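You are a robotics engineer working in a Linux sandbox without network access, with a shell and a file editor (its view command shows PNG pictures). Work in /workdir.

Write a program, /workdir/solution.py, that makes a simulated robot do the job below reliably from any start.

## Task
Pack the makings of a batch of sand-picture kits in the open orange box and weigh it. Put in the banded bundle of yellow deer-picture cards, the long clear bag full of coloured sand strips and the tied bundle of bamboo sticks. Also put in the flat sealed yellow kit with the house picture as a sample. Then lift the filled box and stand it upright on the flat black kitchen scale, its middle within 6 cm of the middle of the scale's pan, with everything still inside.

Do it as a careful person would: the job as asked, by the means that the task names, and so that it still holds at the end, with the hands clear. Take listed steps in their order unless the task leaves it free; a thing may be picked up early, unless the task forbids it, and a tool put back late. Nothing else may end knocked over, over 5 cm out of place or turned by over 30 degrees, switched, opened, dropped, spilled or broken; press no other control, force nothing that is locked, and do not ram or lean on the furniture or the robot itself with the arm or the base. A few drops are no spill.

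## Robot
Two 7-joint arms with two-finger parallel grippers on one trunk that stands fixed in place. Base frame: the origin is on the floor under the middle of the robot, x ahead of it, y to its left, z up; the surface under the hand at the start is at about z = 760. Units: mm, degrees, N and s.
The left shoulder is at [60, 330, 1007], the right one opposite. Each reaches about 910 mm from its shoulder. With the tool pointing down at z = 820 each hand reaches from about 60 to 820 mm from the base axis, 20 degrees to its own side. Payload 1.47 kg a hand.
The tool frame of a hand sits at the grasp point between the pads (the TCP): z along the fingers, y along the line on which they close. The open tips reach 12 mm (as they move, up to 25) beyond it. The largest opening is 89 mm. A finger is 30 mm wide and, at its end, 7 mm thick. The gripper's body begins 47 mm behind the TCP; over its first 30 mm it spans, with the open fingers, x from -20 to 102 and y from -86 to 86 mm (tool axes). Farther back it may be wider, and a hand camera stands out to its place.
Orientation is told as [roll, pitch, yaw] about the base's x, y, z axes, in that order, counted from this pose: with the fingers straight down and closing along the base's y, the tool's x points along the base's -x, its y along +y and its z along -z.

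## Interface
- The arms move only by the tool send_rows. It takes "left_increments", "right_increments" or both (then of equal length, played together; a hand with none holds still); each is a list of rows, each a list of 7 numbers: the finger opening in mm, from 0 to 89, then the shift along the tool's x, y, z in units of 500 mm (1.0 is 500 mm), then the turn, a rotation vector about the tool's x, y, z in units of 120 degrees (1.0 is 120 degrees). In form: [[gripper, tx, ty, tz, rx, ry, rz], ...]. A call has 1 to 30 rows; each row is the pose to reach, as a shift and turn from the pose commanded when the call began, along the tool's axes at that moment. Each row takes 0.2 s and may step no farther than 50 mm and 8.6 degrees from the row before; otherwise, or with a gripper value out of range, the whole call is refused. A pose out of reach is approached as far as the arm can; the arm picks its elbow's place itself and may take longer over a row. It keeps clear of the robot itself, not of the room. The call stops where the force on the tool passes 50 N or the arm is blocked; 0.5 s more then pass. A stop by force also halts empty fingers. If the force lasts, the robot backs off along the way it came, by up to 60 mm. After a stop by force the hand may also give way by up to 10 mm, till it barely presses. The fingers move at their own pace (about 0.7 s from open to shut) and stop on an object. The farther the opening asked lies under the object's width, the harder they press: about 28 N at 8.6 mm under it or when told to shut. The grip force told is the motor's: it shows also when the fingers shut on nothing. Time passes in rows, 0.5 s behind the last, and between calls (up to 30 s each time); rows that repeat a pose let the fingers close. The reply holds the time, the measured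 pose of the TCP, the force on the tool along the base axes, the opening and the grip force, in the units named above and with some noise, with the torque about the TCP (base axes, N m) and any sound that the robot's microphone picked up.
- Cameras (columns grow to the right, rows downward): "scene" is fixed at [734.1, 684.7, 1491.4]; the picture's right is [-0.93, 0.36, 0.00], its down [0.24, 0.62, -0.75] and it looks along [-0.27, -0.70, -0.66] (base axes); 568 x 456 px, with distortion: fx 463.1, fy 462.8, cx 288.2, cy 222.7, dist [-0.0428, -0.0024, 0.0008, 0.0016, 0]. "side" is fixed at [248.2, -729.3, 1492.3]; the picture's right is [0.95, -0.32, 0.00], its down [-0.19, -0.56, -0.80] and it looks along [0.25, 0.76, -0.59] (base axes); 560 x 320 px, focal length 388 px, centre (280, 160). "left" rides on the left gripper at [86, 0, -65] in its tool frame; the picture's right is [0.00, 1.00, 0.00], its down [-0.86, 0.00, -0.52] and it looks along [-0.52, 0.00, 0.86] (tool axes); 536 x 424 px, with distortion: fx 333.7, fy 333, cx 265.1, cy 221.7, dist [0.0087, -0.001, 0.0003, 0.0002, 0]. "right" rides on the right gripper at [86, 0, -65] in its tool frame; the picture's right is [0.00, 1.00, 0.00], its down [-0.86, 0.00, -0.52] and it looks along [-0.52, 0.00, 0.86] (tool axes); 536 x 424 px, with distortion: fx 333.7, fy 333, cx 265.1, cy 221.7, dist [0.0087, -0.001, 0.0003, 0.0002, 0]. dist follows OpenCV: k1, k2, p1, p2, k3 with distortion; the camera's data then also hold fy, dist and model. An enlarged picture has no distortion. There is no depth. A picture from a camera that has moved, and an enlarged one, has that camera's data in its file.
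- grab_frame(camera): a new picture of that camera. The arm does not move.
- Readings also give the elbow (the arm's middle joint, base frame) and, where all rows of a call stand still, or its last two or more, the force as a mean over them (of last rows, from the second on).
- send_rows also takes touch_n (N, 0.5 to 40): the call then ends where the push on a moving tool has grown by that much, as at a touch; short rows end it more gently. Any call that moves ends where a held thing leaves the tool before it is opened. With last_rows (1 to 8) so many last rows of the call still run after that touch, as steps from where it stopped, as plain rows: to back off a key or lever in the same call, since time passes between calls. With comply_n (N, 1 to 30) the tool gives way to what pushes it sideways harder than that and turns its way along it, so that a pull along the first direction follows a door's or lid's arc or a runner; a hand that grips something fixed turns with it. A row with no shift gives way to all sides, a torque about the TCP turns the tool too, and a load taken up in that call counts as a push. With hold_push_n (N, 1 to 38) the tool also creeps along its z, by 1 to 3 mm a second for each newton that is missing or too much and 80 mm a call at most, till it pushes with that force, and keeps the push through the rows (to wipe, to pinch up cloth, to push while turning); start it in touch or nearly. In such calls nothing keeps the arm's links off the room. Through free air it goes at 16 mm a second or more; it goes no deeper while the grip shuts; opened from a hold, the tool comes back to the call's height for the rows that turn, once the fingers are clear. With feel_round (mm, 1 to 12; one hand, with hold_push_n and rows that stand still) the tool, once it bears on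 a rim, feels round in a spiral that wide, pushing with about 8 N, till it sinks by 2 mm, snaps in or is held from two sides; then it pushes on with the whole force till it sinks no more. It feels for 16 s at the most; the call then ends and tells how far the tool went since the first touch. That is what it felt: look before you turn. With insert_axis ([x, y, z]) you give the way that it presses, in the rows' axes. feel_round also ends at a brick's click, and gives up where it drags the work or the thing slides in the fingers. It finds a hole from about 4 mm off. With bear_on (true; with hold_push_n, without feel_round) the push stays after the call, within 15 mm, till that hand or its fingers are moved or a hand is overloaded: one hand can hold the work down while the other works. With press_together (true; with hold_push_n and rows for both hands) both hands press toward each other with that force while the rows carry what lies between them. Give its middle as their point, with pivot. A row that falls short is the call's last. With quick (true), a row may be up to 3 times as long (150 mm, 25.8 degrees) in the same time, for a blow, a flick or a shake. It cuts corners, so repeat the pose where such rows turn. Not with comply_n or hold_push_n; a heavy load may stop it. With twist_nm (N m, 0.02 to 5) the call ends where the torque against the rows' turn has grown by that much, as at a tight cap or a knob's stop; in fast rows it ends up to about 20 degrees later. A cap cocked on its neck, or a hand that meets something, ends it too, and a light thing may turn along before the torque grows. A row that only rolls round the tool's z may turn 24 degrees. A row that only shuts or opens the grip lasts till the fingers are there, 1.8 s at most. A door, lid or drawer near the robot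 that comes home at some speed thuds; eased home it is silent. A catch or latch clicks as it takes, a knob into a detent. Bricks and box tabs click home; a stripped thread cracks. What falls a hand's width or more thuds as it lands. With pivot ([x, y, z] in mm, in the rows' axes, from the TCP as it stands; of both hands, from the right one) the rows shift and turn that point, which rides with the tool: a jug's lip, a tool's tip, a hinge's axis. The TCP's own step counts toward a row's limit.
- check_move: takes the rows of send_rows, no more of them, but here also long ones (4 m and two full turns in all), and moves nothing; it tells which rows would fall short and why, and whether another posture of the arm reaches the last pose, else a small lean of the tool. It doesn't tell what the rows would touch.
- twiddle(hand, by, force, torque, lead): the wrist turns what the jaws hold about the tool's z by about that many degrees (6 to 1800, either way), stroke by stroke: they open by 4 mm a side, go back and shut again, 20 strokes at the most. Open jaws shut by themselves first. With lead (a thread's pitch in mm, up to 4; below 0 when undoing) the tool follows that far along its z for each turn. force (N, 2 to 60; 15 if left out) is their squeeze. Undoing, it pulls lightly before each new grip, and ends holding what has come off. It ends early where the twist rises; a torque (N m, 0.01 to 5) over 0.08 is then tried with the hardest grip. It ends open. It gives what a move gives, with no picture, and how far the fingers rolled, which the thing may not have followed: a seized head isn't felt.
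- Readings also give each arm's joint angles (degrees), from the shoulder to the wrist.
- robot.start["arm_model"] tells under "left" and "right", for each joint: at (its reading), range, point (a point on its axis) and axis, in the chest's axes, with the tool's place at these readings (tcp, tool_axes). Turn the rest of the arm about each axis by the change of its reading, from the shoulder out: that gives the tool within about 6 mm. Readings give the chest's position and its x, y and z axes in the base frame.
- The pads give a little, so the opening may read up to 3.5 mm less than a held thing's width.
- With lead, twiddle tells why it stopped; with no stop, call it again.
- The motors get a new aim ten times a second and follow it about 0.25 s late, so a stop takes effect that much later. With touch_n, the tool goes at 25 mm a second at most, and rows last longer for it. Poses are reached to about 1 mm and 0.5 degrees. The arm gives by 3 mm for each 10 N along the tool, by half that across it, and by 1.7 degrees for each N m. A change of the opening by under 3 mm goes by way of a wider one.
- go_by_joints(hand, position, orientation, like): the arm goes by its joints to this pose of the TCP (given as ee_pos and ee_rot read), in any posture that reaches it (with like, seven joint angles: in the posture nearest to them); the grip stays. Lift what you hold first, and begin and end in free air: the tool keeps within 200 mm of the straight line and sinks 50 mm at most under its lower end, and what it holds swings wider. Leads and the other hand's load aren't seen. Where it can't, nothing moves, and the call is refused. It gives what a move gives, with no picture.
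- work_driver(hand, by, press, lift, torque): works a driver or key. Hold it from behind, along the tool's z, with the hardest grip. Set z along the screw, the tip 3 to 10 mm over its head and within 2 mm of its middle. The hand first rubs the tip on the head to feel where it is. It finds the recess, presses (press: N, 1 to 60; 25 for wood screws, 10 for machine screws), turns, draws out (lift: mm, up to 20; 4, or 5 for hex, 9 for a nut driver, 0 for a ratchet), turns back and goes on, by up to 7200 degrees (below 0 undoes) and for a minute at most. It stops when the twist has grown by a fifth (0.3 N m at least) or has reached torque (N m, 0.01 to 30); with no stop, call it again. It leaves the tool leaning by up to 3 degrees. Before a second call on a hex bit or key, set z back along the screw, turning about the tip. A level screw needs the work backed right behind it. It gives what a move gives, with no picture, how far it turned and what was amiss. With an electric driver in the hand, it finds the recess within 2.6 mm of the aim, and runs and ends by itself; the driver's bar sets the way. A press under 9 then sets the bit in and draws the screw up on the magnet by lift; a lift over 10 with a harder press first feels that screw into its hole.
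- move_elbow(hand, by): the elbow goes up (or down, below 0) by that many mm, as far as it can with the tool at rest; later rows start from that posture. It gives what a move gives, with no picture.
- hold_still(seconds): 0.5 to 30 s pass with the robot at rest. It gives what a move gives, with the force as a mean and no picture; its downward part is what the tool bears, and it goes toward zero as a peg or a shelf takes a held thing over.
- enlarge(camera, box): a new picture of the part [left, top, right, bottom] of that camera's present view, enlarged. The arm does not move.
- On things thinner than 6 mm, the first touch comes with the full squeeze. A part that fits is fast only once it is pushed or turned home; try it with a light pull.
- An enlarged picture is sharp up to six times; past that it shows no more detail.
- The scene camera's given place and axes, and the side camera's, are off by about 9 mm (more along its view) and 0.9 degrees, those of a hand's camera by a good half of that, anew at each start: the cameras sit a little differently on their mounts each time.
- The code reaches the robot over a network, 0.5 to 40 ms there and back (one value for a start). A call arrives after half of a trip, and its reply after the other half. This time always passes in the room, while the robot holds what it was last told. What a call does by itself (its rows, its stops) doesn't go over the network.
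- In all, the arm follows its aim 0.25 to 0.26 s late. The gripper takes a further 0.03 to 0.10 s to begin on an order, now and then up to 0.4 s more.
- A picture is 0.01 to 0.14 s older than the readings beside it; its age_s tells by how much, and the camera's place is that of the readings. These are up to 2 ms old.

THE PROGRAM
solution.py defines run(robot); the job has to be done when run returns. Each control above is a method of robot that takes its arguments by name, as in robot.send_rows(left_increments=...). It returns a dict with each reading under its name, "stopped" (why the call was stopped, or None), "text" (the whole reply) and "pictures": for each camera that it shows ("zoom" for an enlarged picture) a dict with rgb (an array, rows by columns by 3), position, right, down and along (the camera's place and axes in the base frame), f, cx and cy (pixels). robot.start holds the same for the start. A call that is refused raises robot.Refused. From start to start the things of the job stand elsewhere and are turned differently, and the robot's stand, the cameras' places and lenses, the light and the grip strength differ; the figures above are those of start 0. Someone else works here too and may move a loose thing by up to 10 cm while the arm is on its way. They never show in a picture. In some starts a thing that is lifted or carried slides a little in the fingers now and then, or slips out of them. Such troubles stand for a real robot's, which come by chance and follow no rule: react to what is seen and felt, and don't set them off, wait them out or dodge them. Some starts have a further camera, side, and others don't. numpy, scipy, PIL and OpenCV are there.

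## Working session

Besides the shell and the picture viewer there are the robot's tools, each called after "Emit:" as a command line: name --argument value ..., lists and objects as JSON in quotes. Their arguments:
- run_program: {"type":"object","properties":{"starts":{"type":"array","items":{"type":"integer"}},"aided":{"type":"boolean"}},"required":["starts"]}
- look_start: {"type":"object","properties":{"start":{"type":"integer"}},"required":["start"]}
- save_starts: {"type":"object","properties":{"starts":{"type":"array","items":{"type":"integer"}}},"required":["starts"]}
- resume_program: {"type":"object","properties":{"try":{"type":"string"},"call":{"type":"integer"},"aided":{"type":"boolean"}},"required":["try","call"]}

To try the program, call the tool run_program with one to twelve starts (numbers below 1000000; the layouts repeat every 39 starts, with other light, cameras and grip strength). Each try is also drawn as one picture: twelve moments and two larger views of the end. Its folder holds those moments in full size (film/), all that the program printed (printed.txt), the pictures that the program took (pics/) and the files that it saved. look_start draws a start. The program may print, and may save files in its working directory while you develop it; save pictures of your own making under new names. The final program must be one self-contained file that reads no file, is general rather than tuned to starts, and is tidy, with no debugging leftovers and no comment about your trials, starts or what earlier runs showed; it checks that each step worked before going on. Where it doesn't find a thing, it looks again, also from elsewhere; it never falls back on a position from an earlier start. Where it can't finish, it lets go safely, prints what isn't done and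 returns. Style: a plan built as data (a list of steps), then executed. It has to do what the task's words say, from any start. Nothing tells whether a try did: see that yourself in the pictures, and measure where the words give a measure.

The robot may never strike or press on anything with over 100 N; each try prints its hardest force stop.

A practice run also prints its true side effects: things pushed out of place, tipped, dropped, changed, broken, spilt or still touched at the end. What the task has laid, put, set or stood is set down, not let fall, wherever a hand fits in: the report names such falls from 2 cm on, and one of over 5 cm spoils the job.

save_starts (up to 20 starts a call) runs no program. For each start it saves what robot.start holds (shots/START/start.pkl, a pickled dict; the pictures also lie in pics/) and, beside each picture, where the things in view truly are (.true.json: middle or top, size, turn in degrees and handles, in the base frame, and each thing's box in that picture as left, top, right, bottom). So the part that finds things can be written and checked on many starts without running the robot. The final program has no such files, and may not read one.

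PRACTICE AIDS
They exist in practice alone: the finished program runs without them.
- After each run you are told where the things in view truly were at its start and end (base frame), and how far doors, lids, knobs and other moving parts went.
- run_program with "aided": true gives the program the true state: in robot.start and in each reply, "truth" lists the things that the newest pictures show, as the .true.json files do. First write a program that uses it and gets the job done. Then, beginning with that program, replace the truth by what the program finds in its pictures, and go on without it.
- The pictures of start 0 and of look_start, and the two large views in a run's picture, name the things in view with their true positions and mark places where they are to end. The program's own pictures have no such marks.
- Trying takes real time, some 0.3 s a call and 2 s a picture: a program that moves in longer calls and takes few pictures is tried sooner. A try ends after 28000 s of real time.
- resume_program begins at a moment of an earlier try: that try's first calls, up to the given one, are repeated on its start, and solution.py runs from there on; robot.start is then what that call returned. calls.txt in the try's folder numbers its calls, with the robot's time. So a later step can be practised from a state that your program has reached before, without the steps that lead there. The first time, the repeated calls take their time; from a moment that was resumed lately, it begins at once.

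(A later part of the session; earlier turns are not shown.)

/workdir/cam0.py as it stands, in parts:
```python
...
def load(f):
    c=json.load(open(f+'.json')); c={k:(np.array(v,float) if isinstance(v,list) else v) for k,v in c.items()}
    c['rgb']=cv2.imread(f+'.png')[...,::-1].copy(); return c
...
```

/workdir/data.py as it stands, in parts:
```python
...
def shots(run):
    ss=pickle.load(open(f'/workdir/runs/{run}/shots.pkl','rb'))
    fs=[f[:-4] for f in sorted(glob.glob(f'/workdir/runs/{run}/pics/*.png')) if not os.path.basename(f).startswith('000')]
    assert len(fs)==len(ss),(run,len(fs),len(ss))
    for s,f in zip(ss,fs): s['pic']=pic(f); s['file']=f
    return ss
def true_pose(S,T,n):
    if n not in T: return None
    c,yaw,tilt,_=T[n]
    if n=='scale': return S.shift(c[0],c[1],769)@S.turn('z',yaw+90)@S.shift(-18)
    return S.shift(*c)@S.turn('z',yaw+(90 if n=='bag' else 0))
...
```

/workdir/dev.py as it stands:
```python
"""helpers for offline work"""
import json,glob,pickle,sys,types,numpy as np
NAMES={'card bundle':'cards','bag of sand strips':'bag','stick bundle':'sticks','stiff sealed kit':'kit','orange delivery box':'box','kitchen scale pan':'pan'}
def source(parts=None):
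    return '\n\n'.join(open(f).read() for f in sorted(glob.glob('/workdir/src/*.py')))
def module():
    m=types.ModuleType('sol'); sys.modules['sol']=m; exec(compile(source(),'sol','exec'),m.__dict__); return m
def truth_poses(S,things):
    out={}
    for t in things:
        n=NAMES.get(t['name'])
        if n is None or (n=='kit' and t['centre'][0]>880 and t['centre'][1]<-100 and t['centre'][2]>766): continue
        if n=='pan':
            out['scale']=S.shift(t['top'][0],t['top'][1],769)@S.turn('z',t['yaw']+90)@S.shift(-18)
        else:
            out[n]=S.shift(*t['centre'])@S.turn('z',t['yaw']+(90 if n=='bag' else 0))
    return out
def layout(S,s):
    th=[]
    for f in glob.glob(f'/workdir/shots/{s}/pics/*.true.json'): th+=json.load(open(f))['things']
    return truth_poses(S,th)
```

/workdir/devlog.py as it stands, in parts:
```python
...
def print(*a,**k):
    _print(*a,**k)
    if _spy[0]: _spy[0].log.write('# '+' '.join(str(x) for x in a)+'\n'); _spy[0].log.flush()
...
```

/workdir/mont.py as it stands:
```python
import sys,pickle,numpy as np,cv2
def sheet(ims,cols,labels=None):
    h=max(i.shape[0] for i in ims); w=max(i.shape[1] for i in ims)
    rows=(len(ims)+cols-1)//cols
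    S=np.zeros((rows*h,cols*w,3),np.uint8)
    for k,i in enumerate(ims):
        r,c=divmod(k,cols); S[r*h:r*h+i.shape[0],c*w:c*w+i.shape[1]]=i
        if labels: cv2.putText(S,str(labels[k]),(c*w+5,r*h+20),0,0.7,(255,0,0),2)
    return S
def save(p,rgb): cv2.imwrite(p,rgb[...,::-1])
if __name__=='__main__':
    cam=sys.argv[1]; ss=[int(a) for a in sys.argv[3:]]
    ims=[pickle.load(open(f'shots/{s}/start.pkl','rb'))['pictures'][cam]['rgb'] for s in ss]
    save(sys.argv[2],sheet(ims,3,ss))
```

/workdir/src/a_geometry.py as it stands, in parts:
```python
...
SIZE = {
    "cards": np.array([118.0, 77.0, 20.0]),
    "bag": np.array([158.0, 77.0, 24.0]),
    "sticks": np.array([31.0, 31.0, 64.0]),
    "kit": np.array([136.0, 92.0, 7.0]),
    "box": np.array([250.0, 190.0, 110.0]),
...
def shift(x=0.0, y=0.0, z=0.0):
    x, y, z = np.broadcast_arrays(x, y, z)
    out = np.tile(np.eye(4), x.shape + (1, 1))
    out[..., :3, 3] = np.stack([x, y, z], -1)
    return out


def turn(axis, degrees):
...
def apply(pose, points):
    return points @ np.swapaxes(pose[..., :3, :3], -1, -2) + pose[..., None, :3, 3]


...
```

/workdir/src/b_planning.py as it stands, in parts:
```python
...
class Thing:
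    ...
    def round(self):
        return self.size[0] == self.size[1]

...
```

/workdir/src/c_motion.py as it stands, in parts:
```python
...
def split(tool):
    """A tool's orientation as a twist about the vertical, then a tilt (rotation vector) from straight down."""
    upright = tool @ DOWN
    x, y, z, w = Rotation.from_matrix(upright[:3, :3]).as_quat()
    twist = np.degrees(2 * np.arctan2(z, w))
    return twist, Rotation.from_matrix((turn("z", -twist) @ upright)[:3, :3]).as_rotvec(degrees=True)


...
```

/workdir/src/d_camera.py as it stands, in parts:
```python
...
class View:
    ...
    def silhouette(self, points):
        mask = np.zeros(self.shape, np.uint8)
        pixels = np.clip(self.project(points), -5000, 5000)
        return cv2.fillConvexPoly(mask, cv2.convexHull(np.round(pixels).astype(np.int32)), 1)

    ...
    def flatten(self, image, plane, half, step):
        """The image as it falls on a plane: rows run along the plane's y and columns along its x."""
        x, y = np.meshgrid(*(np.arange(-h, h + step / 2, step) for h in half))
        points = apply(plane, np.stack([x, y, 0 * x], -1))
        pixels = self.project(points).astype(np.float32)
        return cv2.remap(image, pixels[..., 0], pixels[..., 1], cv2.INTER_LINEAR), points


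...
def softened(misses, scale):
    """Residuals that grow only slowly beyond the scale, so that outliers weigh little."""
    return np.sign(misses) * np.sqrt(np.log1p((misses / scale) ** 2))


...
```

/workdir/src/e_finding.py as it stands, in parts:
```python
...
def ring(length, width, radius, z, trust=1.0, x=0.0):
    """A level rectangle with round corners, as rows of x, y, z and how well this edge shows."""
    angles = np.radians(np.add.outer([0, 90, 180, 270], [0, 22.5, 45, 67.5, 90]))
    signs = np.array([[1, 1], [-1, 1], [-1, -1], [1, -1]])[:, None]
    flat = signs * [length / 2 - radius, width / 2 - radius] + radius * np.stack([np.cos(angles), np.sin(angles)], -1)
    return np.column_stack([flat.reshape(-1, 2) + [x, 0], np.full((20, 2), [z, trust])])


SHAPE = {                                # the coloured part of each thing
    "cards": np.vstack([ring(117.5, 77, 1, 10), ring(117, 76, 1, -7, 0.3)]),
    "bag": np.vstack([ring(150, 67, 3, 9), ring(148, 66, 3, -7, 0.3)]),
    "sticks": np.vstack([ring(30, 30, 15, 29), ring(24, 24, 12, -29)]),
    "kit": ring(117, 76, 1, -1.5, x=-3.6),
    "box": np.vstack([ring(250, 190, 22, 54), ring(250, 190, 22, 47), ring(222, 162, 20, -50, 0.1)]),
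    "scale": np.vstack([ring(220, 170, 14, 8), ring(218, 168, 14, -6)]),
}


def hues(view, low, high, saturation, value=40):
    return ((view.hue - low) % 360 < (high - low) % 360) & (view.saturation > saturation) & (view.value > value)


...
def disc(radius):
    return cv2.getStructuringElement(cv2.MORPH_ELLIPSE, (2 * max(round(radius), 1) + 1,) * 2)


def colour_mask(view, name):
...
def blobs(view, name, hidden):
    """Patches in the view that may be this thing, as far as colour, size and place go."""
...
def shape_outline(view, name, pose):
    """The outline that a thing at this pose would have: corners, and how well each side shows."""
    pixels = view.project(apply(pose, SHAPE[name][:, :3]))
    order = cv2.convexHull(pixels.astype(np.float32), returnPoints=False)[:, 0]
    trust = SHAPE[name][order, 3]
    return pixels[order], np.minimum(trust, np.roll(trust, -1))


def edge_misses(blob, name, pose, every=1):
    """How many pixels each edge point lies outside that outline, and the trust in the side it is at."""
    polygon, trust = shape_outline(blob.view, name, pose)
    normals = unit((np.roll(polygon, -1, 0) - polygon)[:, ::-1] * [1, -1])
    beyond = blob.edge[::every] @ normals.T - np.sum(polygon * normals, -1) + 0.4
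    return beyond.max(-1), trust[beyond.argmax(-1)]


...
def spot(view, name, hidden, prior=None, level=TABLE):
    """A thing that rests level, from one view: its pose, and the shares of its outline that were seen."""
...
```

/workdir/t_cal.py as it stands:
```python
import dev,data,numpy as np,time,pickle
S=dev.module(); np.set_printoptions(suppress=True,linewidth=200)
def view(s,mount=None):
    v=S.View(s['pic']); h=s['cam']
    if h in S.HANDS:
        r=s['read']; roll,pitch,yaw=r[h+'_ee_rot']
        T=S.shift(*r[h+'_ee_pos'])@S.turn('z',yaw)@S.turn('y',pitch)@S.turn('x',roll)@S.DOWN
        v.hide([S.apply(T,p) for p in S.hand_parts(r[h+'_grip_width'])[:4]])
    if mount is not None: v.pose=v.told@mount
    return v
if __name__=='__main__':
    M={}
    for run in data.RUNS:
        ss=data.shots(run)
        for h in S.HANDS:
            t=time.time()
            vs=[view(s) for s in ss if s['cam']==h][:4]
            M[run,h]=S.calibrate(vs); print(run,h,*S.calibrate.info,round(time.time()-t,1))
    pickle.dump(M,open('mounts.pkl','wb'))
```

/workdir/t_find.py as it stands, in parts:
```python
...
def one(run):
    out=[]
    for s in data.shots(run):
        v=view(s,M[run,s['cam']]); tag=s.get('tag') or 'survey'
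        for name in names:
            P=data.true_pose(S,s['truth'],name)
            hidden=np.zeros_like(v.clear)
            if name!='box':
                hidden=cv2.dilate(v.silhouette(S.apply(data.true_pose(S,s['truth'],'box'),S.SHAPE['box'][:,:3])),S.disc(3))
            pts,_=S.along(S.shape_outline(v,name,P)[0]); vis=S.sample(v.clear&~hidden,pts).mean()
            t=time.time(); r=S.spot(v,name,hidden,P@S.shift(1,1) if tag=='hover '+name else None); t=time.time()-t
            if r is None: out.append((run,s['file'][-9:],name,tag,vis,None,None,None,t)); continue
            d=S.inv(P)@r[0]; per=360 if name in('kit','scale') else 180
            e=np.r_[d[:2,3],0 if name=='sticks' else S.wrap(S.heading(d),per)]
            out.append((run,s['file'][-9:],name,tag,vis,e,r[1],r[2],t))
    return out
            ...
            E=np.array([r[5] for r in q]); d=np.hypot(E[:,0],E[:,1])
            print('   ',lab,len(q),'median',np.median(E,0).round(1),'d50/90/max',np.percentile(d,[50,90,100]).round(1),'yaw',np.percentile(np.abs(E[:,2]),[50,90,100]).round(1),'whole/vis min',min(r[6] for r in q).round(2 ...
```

```bash
cd /workdir && sed -i "s/            e=np.r_\[d\[:2,3\],0 if name=='sticks' else S.wrap(S.heading(d),per)\]/            e=np.r_[d[:2,3],0 if name=='sticks' else S.wrap(S.heading(d),per),(r[0]-P)[:2,3],(P[:2,3]-v.eye[:2])\/(v.eye[2]-P[2,3])]/; s/np.median(E,0).round(1)/np.median(E,0)[:3].round(1)/" t_find.py && OMP_NUM_THREADS=1 python3 t_find.py >/dev/null; cat > t_e.py <<'EOF'
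import pickle,numpy as np,sys
np.set_printoptions(suppress=True,precision=1)
R=pickle.load(open('find.pkl','rb'))
good=[r for r in R if r[5] is not None and r[6]>.6 and np.hypot(*r[5][:2])<12]
for name in ('kit','cards','bag','sticks','box','scale'):
    E=np.array([r[5] for r in good if r[2]==name]); k=(E[:,3:5]*E[:,5:7]).sum()/(E[:,5:7]**2).sum()
    print(name,'radial slope',round(k,1),'own-frame mean',E[:,:3].mean(0),'rest sd',(E[:,3:5]-k*E[:,5:7]).std(0))
for run in sorted({r[0] for r in R}):
    o=f'{run[9:]:3}'
    for r in good:
        if r[0]==run and r[3] in('inspect '+r[2],r[2]): o+=f' {r[2][:3]}/{r[1][-4]}{r[5][3:5]}'
    print(o)
EOF
python3 t_e.py; python3 - <<'EOF'
import pickle
for s in (0,5,32,23,29):
    d=pickle.load(open(f'/workdir/shots/{s}/start.pkl','rb')); print(s,{k:v for k,v in d.items() if 'chest' in k})
EOF
```

```text
kit radial slope -2.1 own-frame mean [-1.  -0.  -0.1] rest sd [1.1 1.3]
cards radial slope 0.1 own-frame mean [ 0.4 -0.6  0.6] rest sd [1.2 1.2]
bag radial slope -3.9 own-frame mean [ 0.6 -0.5  0.8] rest sd [1.1 2.4]
sticks radial slope -5.9 own-frame mean [-0.4  0.7  0. ] rest sd [1.6 2. ]
box radial slope 2.2 own-frame mean [ 0.5  1.2 -0.1] rest sd [1.5 2. ]
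scale radial slope 1.8 own-frame mean [ 0.6 -1.   0. ] rest sd [0.8 1.8]
0   car/l[ 0.3 -0.5] box/l[0.2 0.2] bag/l[-0.3  1. ] sti/l[0.4 0.5] kit/l[-0.6 -0.3] box/l[0.5 0.2] sca/i[ 0.9 -1. ]
1   car/i[ 1.1 -0.4] box/i[ 1.  -0.4] bag/l[1.7 0.7] sti/l[ 3.2 -0.6]
13  bag/l[-0.2  1.2] sti/l[-0.8  0.4]
17  car/i[-0.1 -2.1] box/i[ 0.6 -1.5] bag/l[1.5 0.6] sti/l[1.6 0. ] kit/l[0.6 0.2] box/l[ 1.2 -0.6]
20  car/i[-1.   1.3] box/i[-0.3 -0.2] bag/l[-1.2 -0.2] sti/l[-0.3 -0.8] kit/i[-0.6  0.3] box/i[-0.1 -0.5]
23  car/l[ 2.1 -1.7] box/l[ 1.2 -1. ] bag/l[ 0.8 -3. ] sti/l[ 2.  -1.2] kit/l[-0.9  0.4] box/l[ 1.3 -0.4]
27  car/l[-1.4 -1.2] box/l[ 0.6 -0.5] bag/l[-0.4  0.6] sti/l[ 0.5 -0.3] sca/i[ 0.8 -1.5]
29  car/l[ 0.6 -2.2] box/l[ 1.  -2.1] bag/i[-0.4 -1.2] sti/l[ 0.6 -1.2] kit/l[ 0.3 -1.3] box/l[ 1.  -2.2]
32  car/i[ 1.1 -0.9] box/i[ 0.7 -2.3] bag/i[-0.  -1.4] sti/l[ 1.2 -1.8] sca/i[ 0.9 -3.4]
5   car/i[1.3 0.7] box/i[0.7 1.3] sti/l[-0.2  2.3] kit/l[-0.6  2.4] box/l[-0.8  1.4] sca/i[-0.2 -0.1]
0 {'chest position': [0.1, -0.1, 1007.0], 'chest axes': [[1.0, -0.0002, 0.0], [0.0002, 1.0, 0.0], [0.0, 0.0, 1.0]]}
5 {'chest position': [-0.2, -0.2, 1007.1], 'chest axes': [[1.0, -0.0002, 0.0], [0.0002, 1.0, 0.0], [0.0, 0.0, 1.0]]}
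32 {'chest position': [-0.1, -0.1, 1007.0], 'chest axes': [[1.0, -0.0002, 0.0], [0.0002, 1.0, 0.0], [0.0, 0.0, 1.0]]}
23 {'chest position': [-0.1, 0.1, 1006.9], 'chest axes': [[1.0, -0.0002, 0.0], [0.0002, 1.0, 0.0], [0.0, 0.0, 1.0]]}
29 {'chest position': [-0.1, -0.1, 1006.8], 'chest axes': [[1.0, 0.0, 0.0], [0.0, 1.0, 0.0], [0.0, 0.0, 1.0]]}
```

```bash
cd /workdir && cat > t_shape.py <<'EOF'
import dev,data,numpy as np,cv2,sys,pickle
from t_cal import S,view
from scipy.optimize import least_squares
np.set_printoptions(suppress=True,precision=1,linewidth=200)
M=pickle.load(open('mounts.pkl','rb'))
R=S.ring
def off(a,p): 
    a=a.copy(); a[:,:3]=S.apply(S.shift(p[0],p[1])@S.turn('z',p[2]),a[:,:3]); return a
F={'cards':(lambda p:off(np.vstack([R(p[3],p[4],1,p[5]),R(p[6],p[7],1,p[8],.5)]),p),[0,0,0,117.5,77,10,117,76,-7]),
'bag':(lambda p:off(np.vstack([R(p[3],p[4],3,p[5]),R(p[6],p[7],3,p[8],.5)]),p),[0,0,0,150,67,9,148,66,-7]),
'sticks':(lambda p:np.vstack([R(p[0],p[0],p[0]/2,p[1]),R(p[2],p[2],p[2]/2,p[3])]),[30,29,24,-29]),
'kit':(lambda p:off(R(p[3],p[4],1,p[5]),p),[-3.6,0,0,117,76,-2]),
'box':(lambda p:np.vstack([R(p[0],p[1],p[2],p[3]),R(p[0],p[1],p[2],p[4]),R(p[5],p[6],20,p[7],.5)]),[250,190,22,54,47,222,162,-50]),
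'scale':(lambda p:off(np.vstack([R(p[3],p[4],p[5],p[6]),R(p[3]-2,p[4]-2,p[5],p[7])]),p),[0,0,0,220,170,14,8,-6])}
OBS={n:[] for n in F}
for k,run in enumerate(data.RUNS[:-1]):
    for s in data.shots(run):
        v=view(s,M[run,s['cam']])
        for name in F:
            P=data.true_pose(S,s['truth'],name); P[2,3]=760+S.SIZE[name][2]/2
            hidden=np.zeros_like(v.clear)
            if name!='box': hidden=cv2.dilate(v.silhouette(S.apply(data.true_pose(S,s['truth'],'box'),S.SHAPE['box'][:,:3])),S.disc(3))
            for b in S.blobs(v,name,hidden):
                m=S.edge_misses(b,name,P)[0]
                if np.mean(np.abs(m)<5)>.7 and len(m)>50 and np.linalg.norm(v.eye-P[:3,3])<700: OBS[name].append((k,b,P))
O=np.zeros((10,2))
for it in range(2):
  for name,(f,p0) in F.items():
    def res(p,O=O):
        S.SHAPE[name]=f(p); o=[]
        for k,b,P in OBS[name]:
            m,t=S.edge_misses(b,name,S.shift(*O[k])@P,1+len(b.edge)//60); o.append(S.softened(m,1.5))
        return np.concatenate(o+[(p-p0)*0.1])
    r=least_squares(lambda q:res(q-100),np.array(p0,float)+100,diff_step=2e-3,max_nfev=15); res(r.x-100)
    if it: print(name,len(OBS[name]),r.x-100,'rms',np.sqrt(np.mean(r.fun**2)).round(2))
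  for k in range(10):
    O[k]=least_squares(lambda q:np.concatenate([S.softened(S.edge_misses(b,n,S.shift(*(q-100))@P,1+len(b.edge)//60)[0],1.5) for n in F for kk,b,P in OBS[n] if kk==k]),O[k]+100,diff_step=2e-3).x-100
print(O.T)
EOF
OMP_NUM_THREADS=1 python3 t_shape.py; cat > t_m.py <<'EOF'
import dev,data,numpy as np,cv2,sys,pickle
from t_cal import S,view
from mont import sheet,save
M=pickle.load(open('mounts.pkl','rb'))
ims=[]
for run in data.RUNS[:6]:
    for s in data.shots(run):
        if s.get('tag')=='scale':
            v=view(s,M[run,s['cam']]); P=data.true_pose(S,s['truth'],'scale')@S.shift(z=9)
            ims.append(np.clip(v.flatten(v.rgb,P,(125,100),0.5)[0],0,255).astype(np.uint8)[::-1].copy())
save('v/a.png',sheet(ims,3))
EOF
python3 t_m.py
```

```text
cards 79 [  0.2  -0.8   0.3 121.   79.8   8.7 119.6  79.9  -6.7] rms 0.56
bag 130 [  0.3  -0.1   0.6 150.7  66.5   6.3 141.2  61.4  -1.2] rms 0.68
sticks 81 [ 29.5  23.4  23.9 -28.4] rms 0.64
kit 84 [ -4.2   0.1   0.1 118.6  77.8  -2.5] rms 0.44
box 99 [251.  190.7  26.8  54.5  49.3 221.  164.9 -52.5] rms 0.84
scale 76 [  0.1  -0.7  -0.  221.1 171.1  23.7   6.1  -3.9] rms 0.62
[[-0.1  1.3  0.   0.8 -0.5 -0.3  0.7  0.5  0.8 -0.3]
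 [ 0.4  0.   0.5  0.1  0.  -0.8 -0.1 -1.3 -2.2  1.1]]
```

View /workdir/v/a.png

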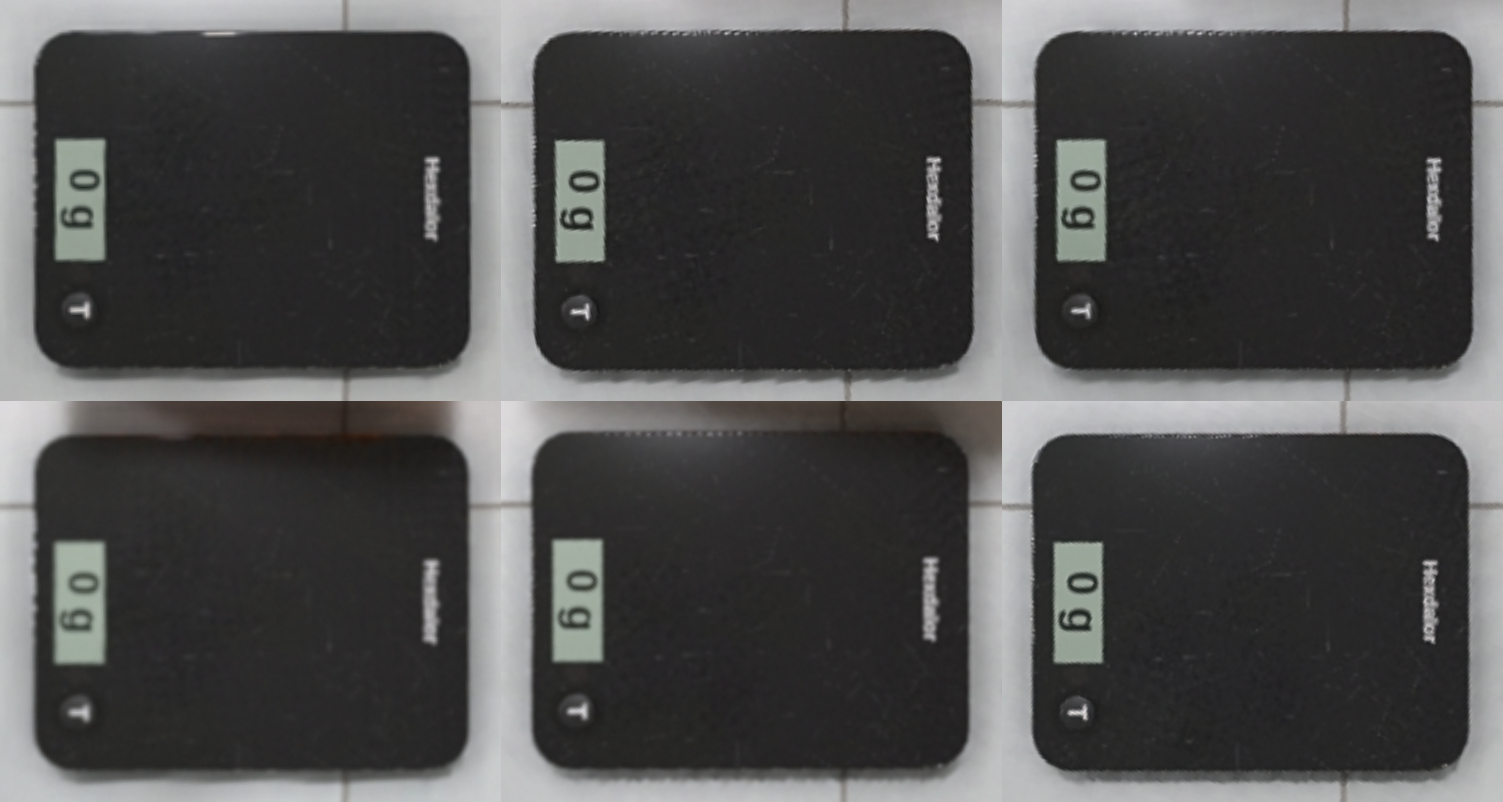

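```bash
cd /workdir && sed -i 's/np.sum(polygon \* normals, -1) + 0.4/np.sum(polygon * normals, -1) - 0.4/' src/e_finding.py && python3 - <<'EOF'
s=open('src/e_finding.py').read()
a=s.index('SHAPE = {'); b=s.index('def hues(')
s=s[:a]+'''SHAPE = {                                # the coloured part of each thing
    "cards": np.vstack([ring(119, 78, 1, 9), ring(118, 78, 1, -7, 0.4)]),
    "bag": np.vstack([ring(149, 65, 3, 6), ring(141, 60, 3, -2, 0.5)]),
    "sticks": np.vstack([ring(28, 28, 14, 24), ring(22, 22, 11, -28)]),
    "kit": ring(117, 76, 1, -2.5, x=-4.0),
    "box": np.vstack([ring(249, 189, 26, 54.5), ring(249, 189, 26, 49), ring(219, 163, 20, -52, 0.1)]),
    "scale": np.vstack([ring(219, 169, 22, 6), ring(217, 167, 22, -4)]),
}


'''+s[b:]
open('src/e_finding.py','w').write(s)
EOF
OMP_NUM_THREADS=1 python3 t_find.py | cut -c1-230; cat > t_m.py <<'EOF'
import dev,data,numpy as np,cv2,sys,pickle
from t_cal import S,view
from mont import sheet,save
M=pickle.load(open('mounts.pkl','rb'))
ims=[]
name=sys.argv[1]
for a in sys.argv[2:]:
    st,n=a.split(':'); run=[r for r in data.RUNS if r.endswith('start'+st)][0]
    s=[s for s in data.shots(run) if s['file'].split('/')[-1].startswith(n)][0]
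    v=view(s,M[run,s['cam']]); hidden=np.zeros_like(v.clear)
    if name!='box': hidden=cv2.dilate(v.silhouette(S.apply(data.true_pose(S,s['truth'],'box'),S.SHAPE['box'][:,:3])),S.disc(3))
    im=np.clip(v.rgb,0,255).astype(np.uint8); m=S.colour_mask(v,name); im[m]=im[m]//2+np.array([0,0,120],np.uint8); im[(v.clear&~hidden)==0]//=2
    for b in S.blobs(v,name,hidden):
        x,y=b.edge.round().astype(int).T; im[y,x]=(255,0,0)
    r=S.spot(v,name,hidden); print(a,None if r is None else np.round(r[1:],2),getattr(S.recognise,'info',None))
    if r: cv2.polylines(im,[S.shape_outline(v,name,r[0])[0].round().astype(np.int32)],True,(0,255,0),1)
    ims.append(im)
save('v/a.png',sheet(ims,3))
EOF
python3 t_m.py scale 0:016 0:019 1:055 13:043 17:065 20:019
```

```text
cards time 0.06 well visible 57 missed [('1', '032_right', 'hover cards')]
    whole>.7 55 median [ 0.7 -0.7  0.5] d50/90/max [1.5 3.1 4.2] yaw [0.5 1.  1.2] whole/vis min 0.75 0.72 []
    .5-.7 15 median [ 0.5 -0.9  0.1] d50/90/max [1.7 3.3 3.6] yaw [0.4 0.6 0.7] whole/vis min 0.5 0.46 []
    <.5 9 median [ 0.5 -0.2 -0.3] d50/90/max [0.9 3.5 9.3] yaw [0.4 0.6 0.7] whole/vis min 0.13 0.59 [('5', '/036_left')]
    inspect 9 median [ 0.8 -0.7  0.4] d50/90/max [1.7 2.4 2.6] yaw [0.4 0.7 0.8] whole/vis min 0.87 0.85 []
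    hover/watch 8 median [ 0.7 -0.7  0.2] d50/90/max [1.2 2.8 4.2] yaw [0.2 0.7 0.8] whole/vis min 0.44 0.59 []
bag time 0.04 well visible 79 missed []
    whole>.7 78 median [ 0.3 -0.6  0.7] d50/90/max [1.3 2.6 5. ] yaw [0.7 1.4 2.1] whole/vis min 0.7 0.67 []
    .5-.7 32 median [ 0.5 -0.2  0.8] d50/90/max [ 1.8  3.1 15. ] yaw [0.9 1.9 2.7] whole/vis min 0.51 0.5 [('27', '/011_left')]
    <.5 17 median [-0.2 -0.7  0.5] d50/90/max [2.9 5.6 6.6] yaw [1.  2.3 7.3] whole/vis min 0.18 0.43 [('13', '/032_left'), ('32', '033_right')]
    inspect 9 median [ 0.1 -0.6  0.9] d50/90/max [1.3 2.  2.9] yaw [0.9 1.2 1.3] whole/vis min 0.7 0.69 []
    hover/watch 8 median [ 0.8 -0.7  0.2] d50/90/max [1.7 5.3 6.2] yaw [0.4 0.9 1. ] whole/vis min 0.21 0.68 [('13', '/032_left')]
sticks time 0.01 well visible 70 missed []
    whole>.7 70 median [ 0.1 -0.1  0. ] d50/90/max [1.9 3.4 4.8] yaw [0. 0. 0.] whole/vis min 0.71 0.68 []
    .5-.7 11 median [0.1 1.7 0. ] d50/90/max [  3.5 745.7 811.2] yaw [0. 0. 0.] whole/vis min 0.51 0.44 [('20', '/062_left'), ('23', '016_right'), ('29', '034_right'), ('29', '059_right')]
    <.5 14 median [ 0.  -0.6  0. ] d50/90/max [  1.4 429.  680.8] yaw [0. 0. 0.] whole/vis min 0.21 0.53 [('1', '024_right'), ('20', '024_right')]
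    inspect 10 median [ 0.4 -0.8  0. ] d50/90/max [1.6 2.5 3.1] yaw [0. 0. 0.] whole/vis min 0.96 0.87 []
    hover/watch 10 median [-0.4 -0.7  0. ] d50/90/max [2.  3.1 4.6] yaw [0. 0. 0.] whole/vis min 0.71 0.68 []
kit time 0.05 well visible 59 missed [('0', '034_right', 'watch'), ('0', '055_right', 'watch'), ('1', '/043_left', 'hover bag'), ('17', '061_right', 'watch'), ('23', '035_right', 'watch'), ('23', '056_right', 'watch'), ('27', '/00
    whole>.7 60 median [-0.5  0.  -0. ] d50/90/max [1.  2.3 3.1] yaw [0.2 0.4 0.5] whole/vis min 0.7 0.81 []
    .5-.7 15 median [-1.   0.2  0.1] d50/90/max [1.7 3.5 4.4] yaw [0.2 0.8 1.2] whole/vis min 0.51 0.76 []
    <.5 5 median [-0.4  0.4  0.1] d50/90/max [0.9 1.9 2.5] yaw [0.6 1.2 1.5] whole/vis min 0.23 0.5 []
    inspect 6 median [-0.3  0.  -0.1] d50/90/max [1.  1.6 2.2] yaw [0.2 0.3 0.4] whole/vis min 0.98 0.96 []
    hover/watch 6 median [-0.2  0.4 -0.1] d50/90/max [1.3 2.3 3. ] yaw [0.1 0.4 0.5] whole/vis min 0.56 0.84 []
box time 0.02 well visible 49 missed []
    whole>.7 47 median [ 0.3  0.7 -0.2] d50/90/max [1.8 4.5 8. ] yaw [0.3 1.  2. ] whole/vis min 0.75 0.78 [('32', '/037_left')]
    .5-.7 7 median [ 1.1 -1.   0.1] d50/90/max [2.7 3.5 4.4] yaw [0.1 0.7 0.8] whole/vis min 0.5 0.53 []
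    <.5 36 median [0.3 0.8 0.1] d50/90/max [ 3.1 23.5 50.5] yaw [ 0.6 44.3 90. ] whole/vis min 0.03 0.44 [('0', '/043_left'), ('17', '019_right'), ('23', '/009_left'), ('29', '063_right')]
    inspect 15 median [ 0.3  0.6 -0.2] d50/90/max [1.2 2.4 2.5] yaw [0.3 0.6 0.7] whole/vis min 0.96 0.95 []
    hover/watch 15 median [1.2 1.  0. ] d50/90/max [3.4 4.9 8. ] yaw [0.5 1.5 2. ] whole/vis min 0.57 0.55 [('32', '/037_left')]
scale time 0.03 well visible 36 missed [('0', '016_right', 'survey'), ('0', '019_right', 'survey'), ('0', '024_right', 'survey'), ('1', '016_right', 'survey'), ('1', '024_right', 'survey'), ('1', '055_right', 'scale'), ('13', '016
    whole>.7 10 median [ 1.  -1.1  0. ] d50/90/max [1.7 4.  4.2] yaw [0.1 0.2 0.3] whole/vis min 0.73 0.72 []
    .5-.7 10 median [ 0.1 -1.2  0. ] d50/90/max [1.6 4.2 5.2] yaw [0.2 0.7 1. ] whole/vis min 0.51 0.51 []
    <.5 13 median [-2.7 -0.7 -0.3] d50/90/max [  3.1 431.2 594.3] yaw [  0.5 161.9 179.9] whole/vis min 0.09 0.41 [('0', '/011_left'), ('17', '022_right'), ('32', '039_right')]
    inspect 6 median [ 0.6 -1.3 -0. ] d50/90/max [1.5 2.5 3.4] yaw [0.2 0.2 0.3] whole/vis min 0.59 0.59 []
0:016 None None
0:019 None None
1:055 None None
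13:043 None None
17:065 [0.59 0.59] None
20:019 None None
```

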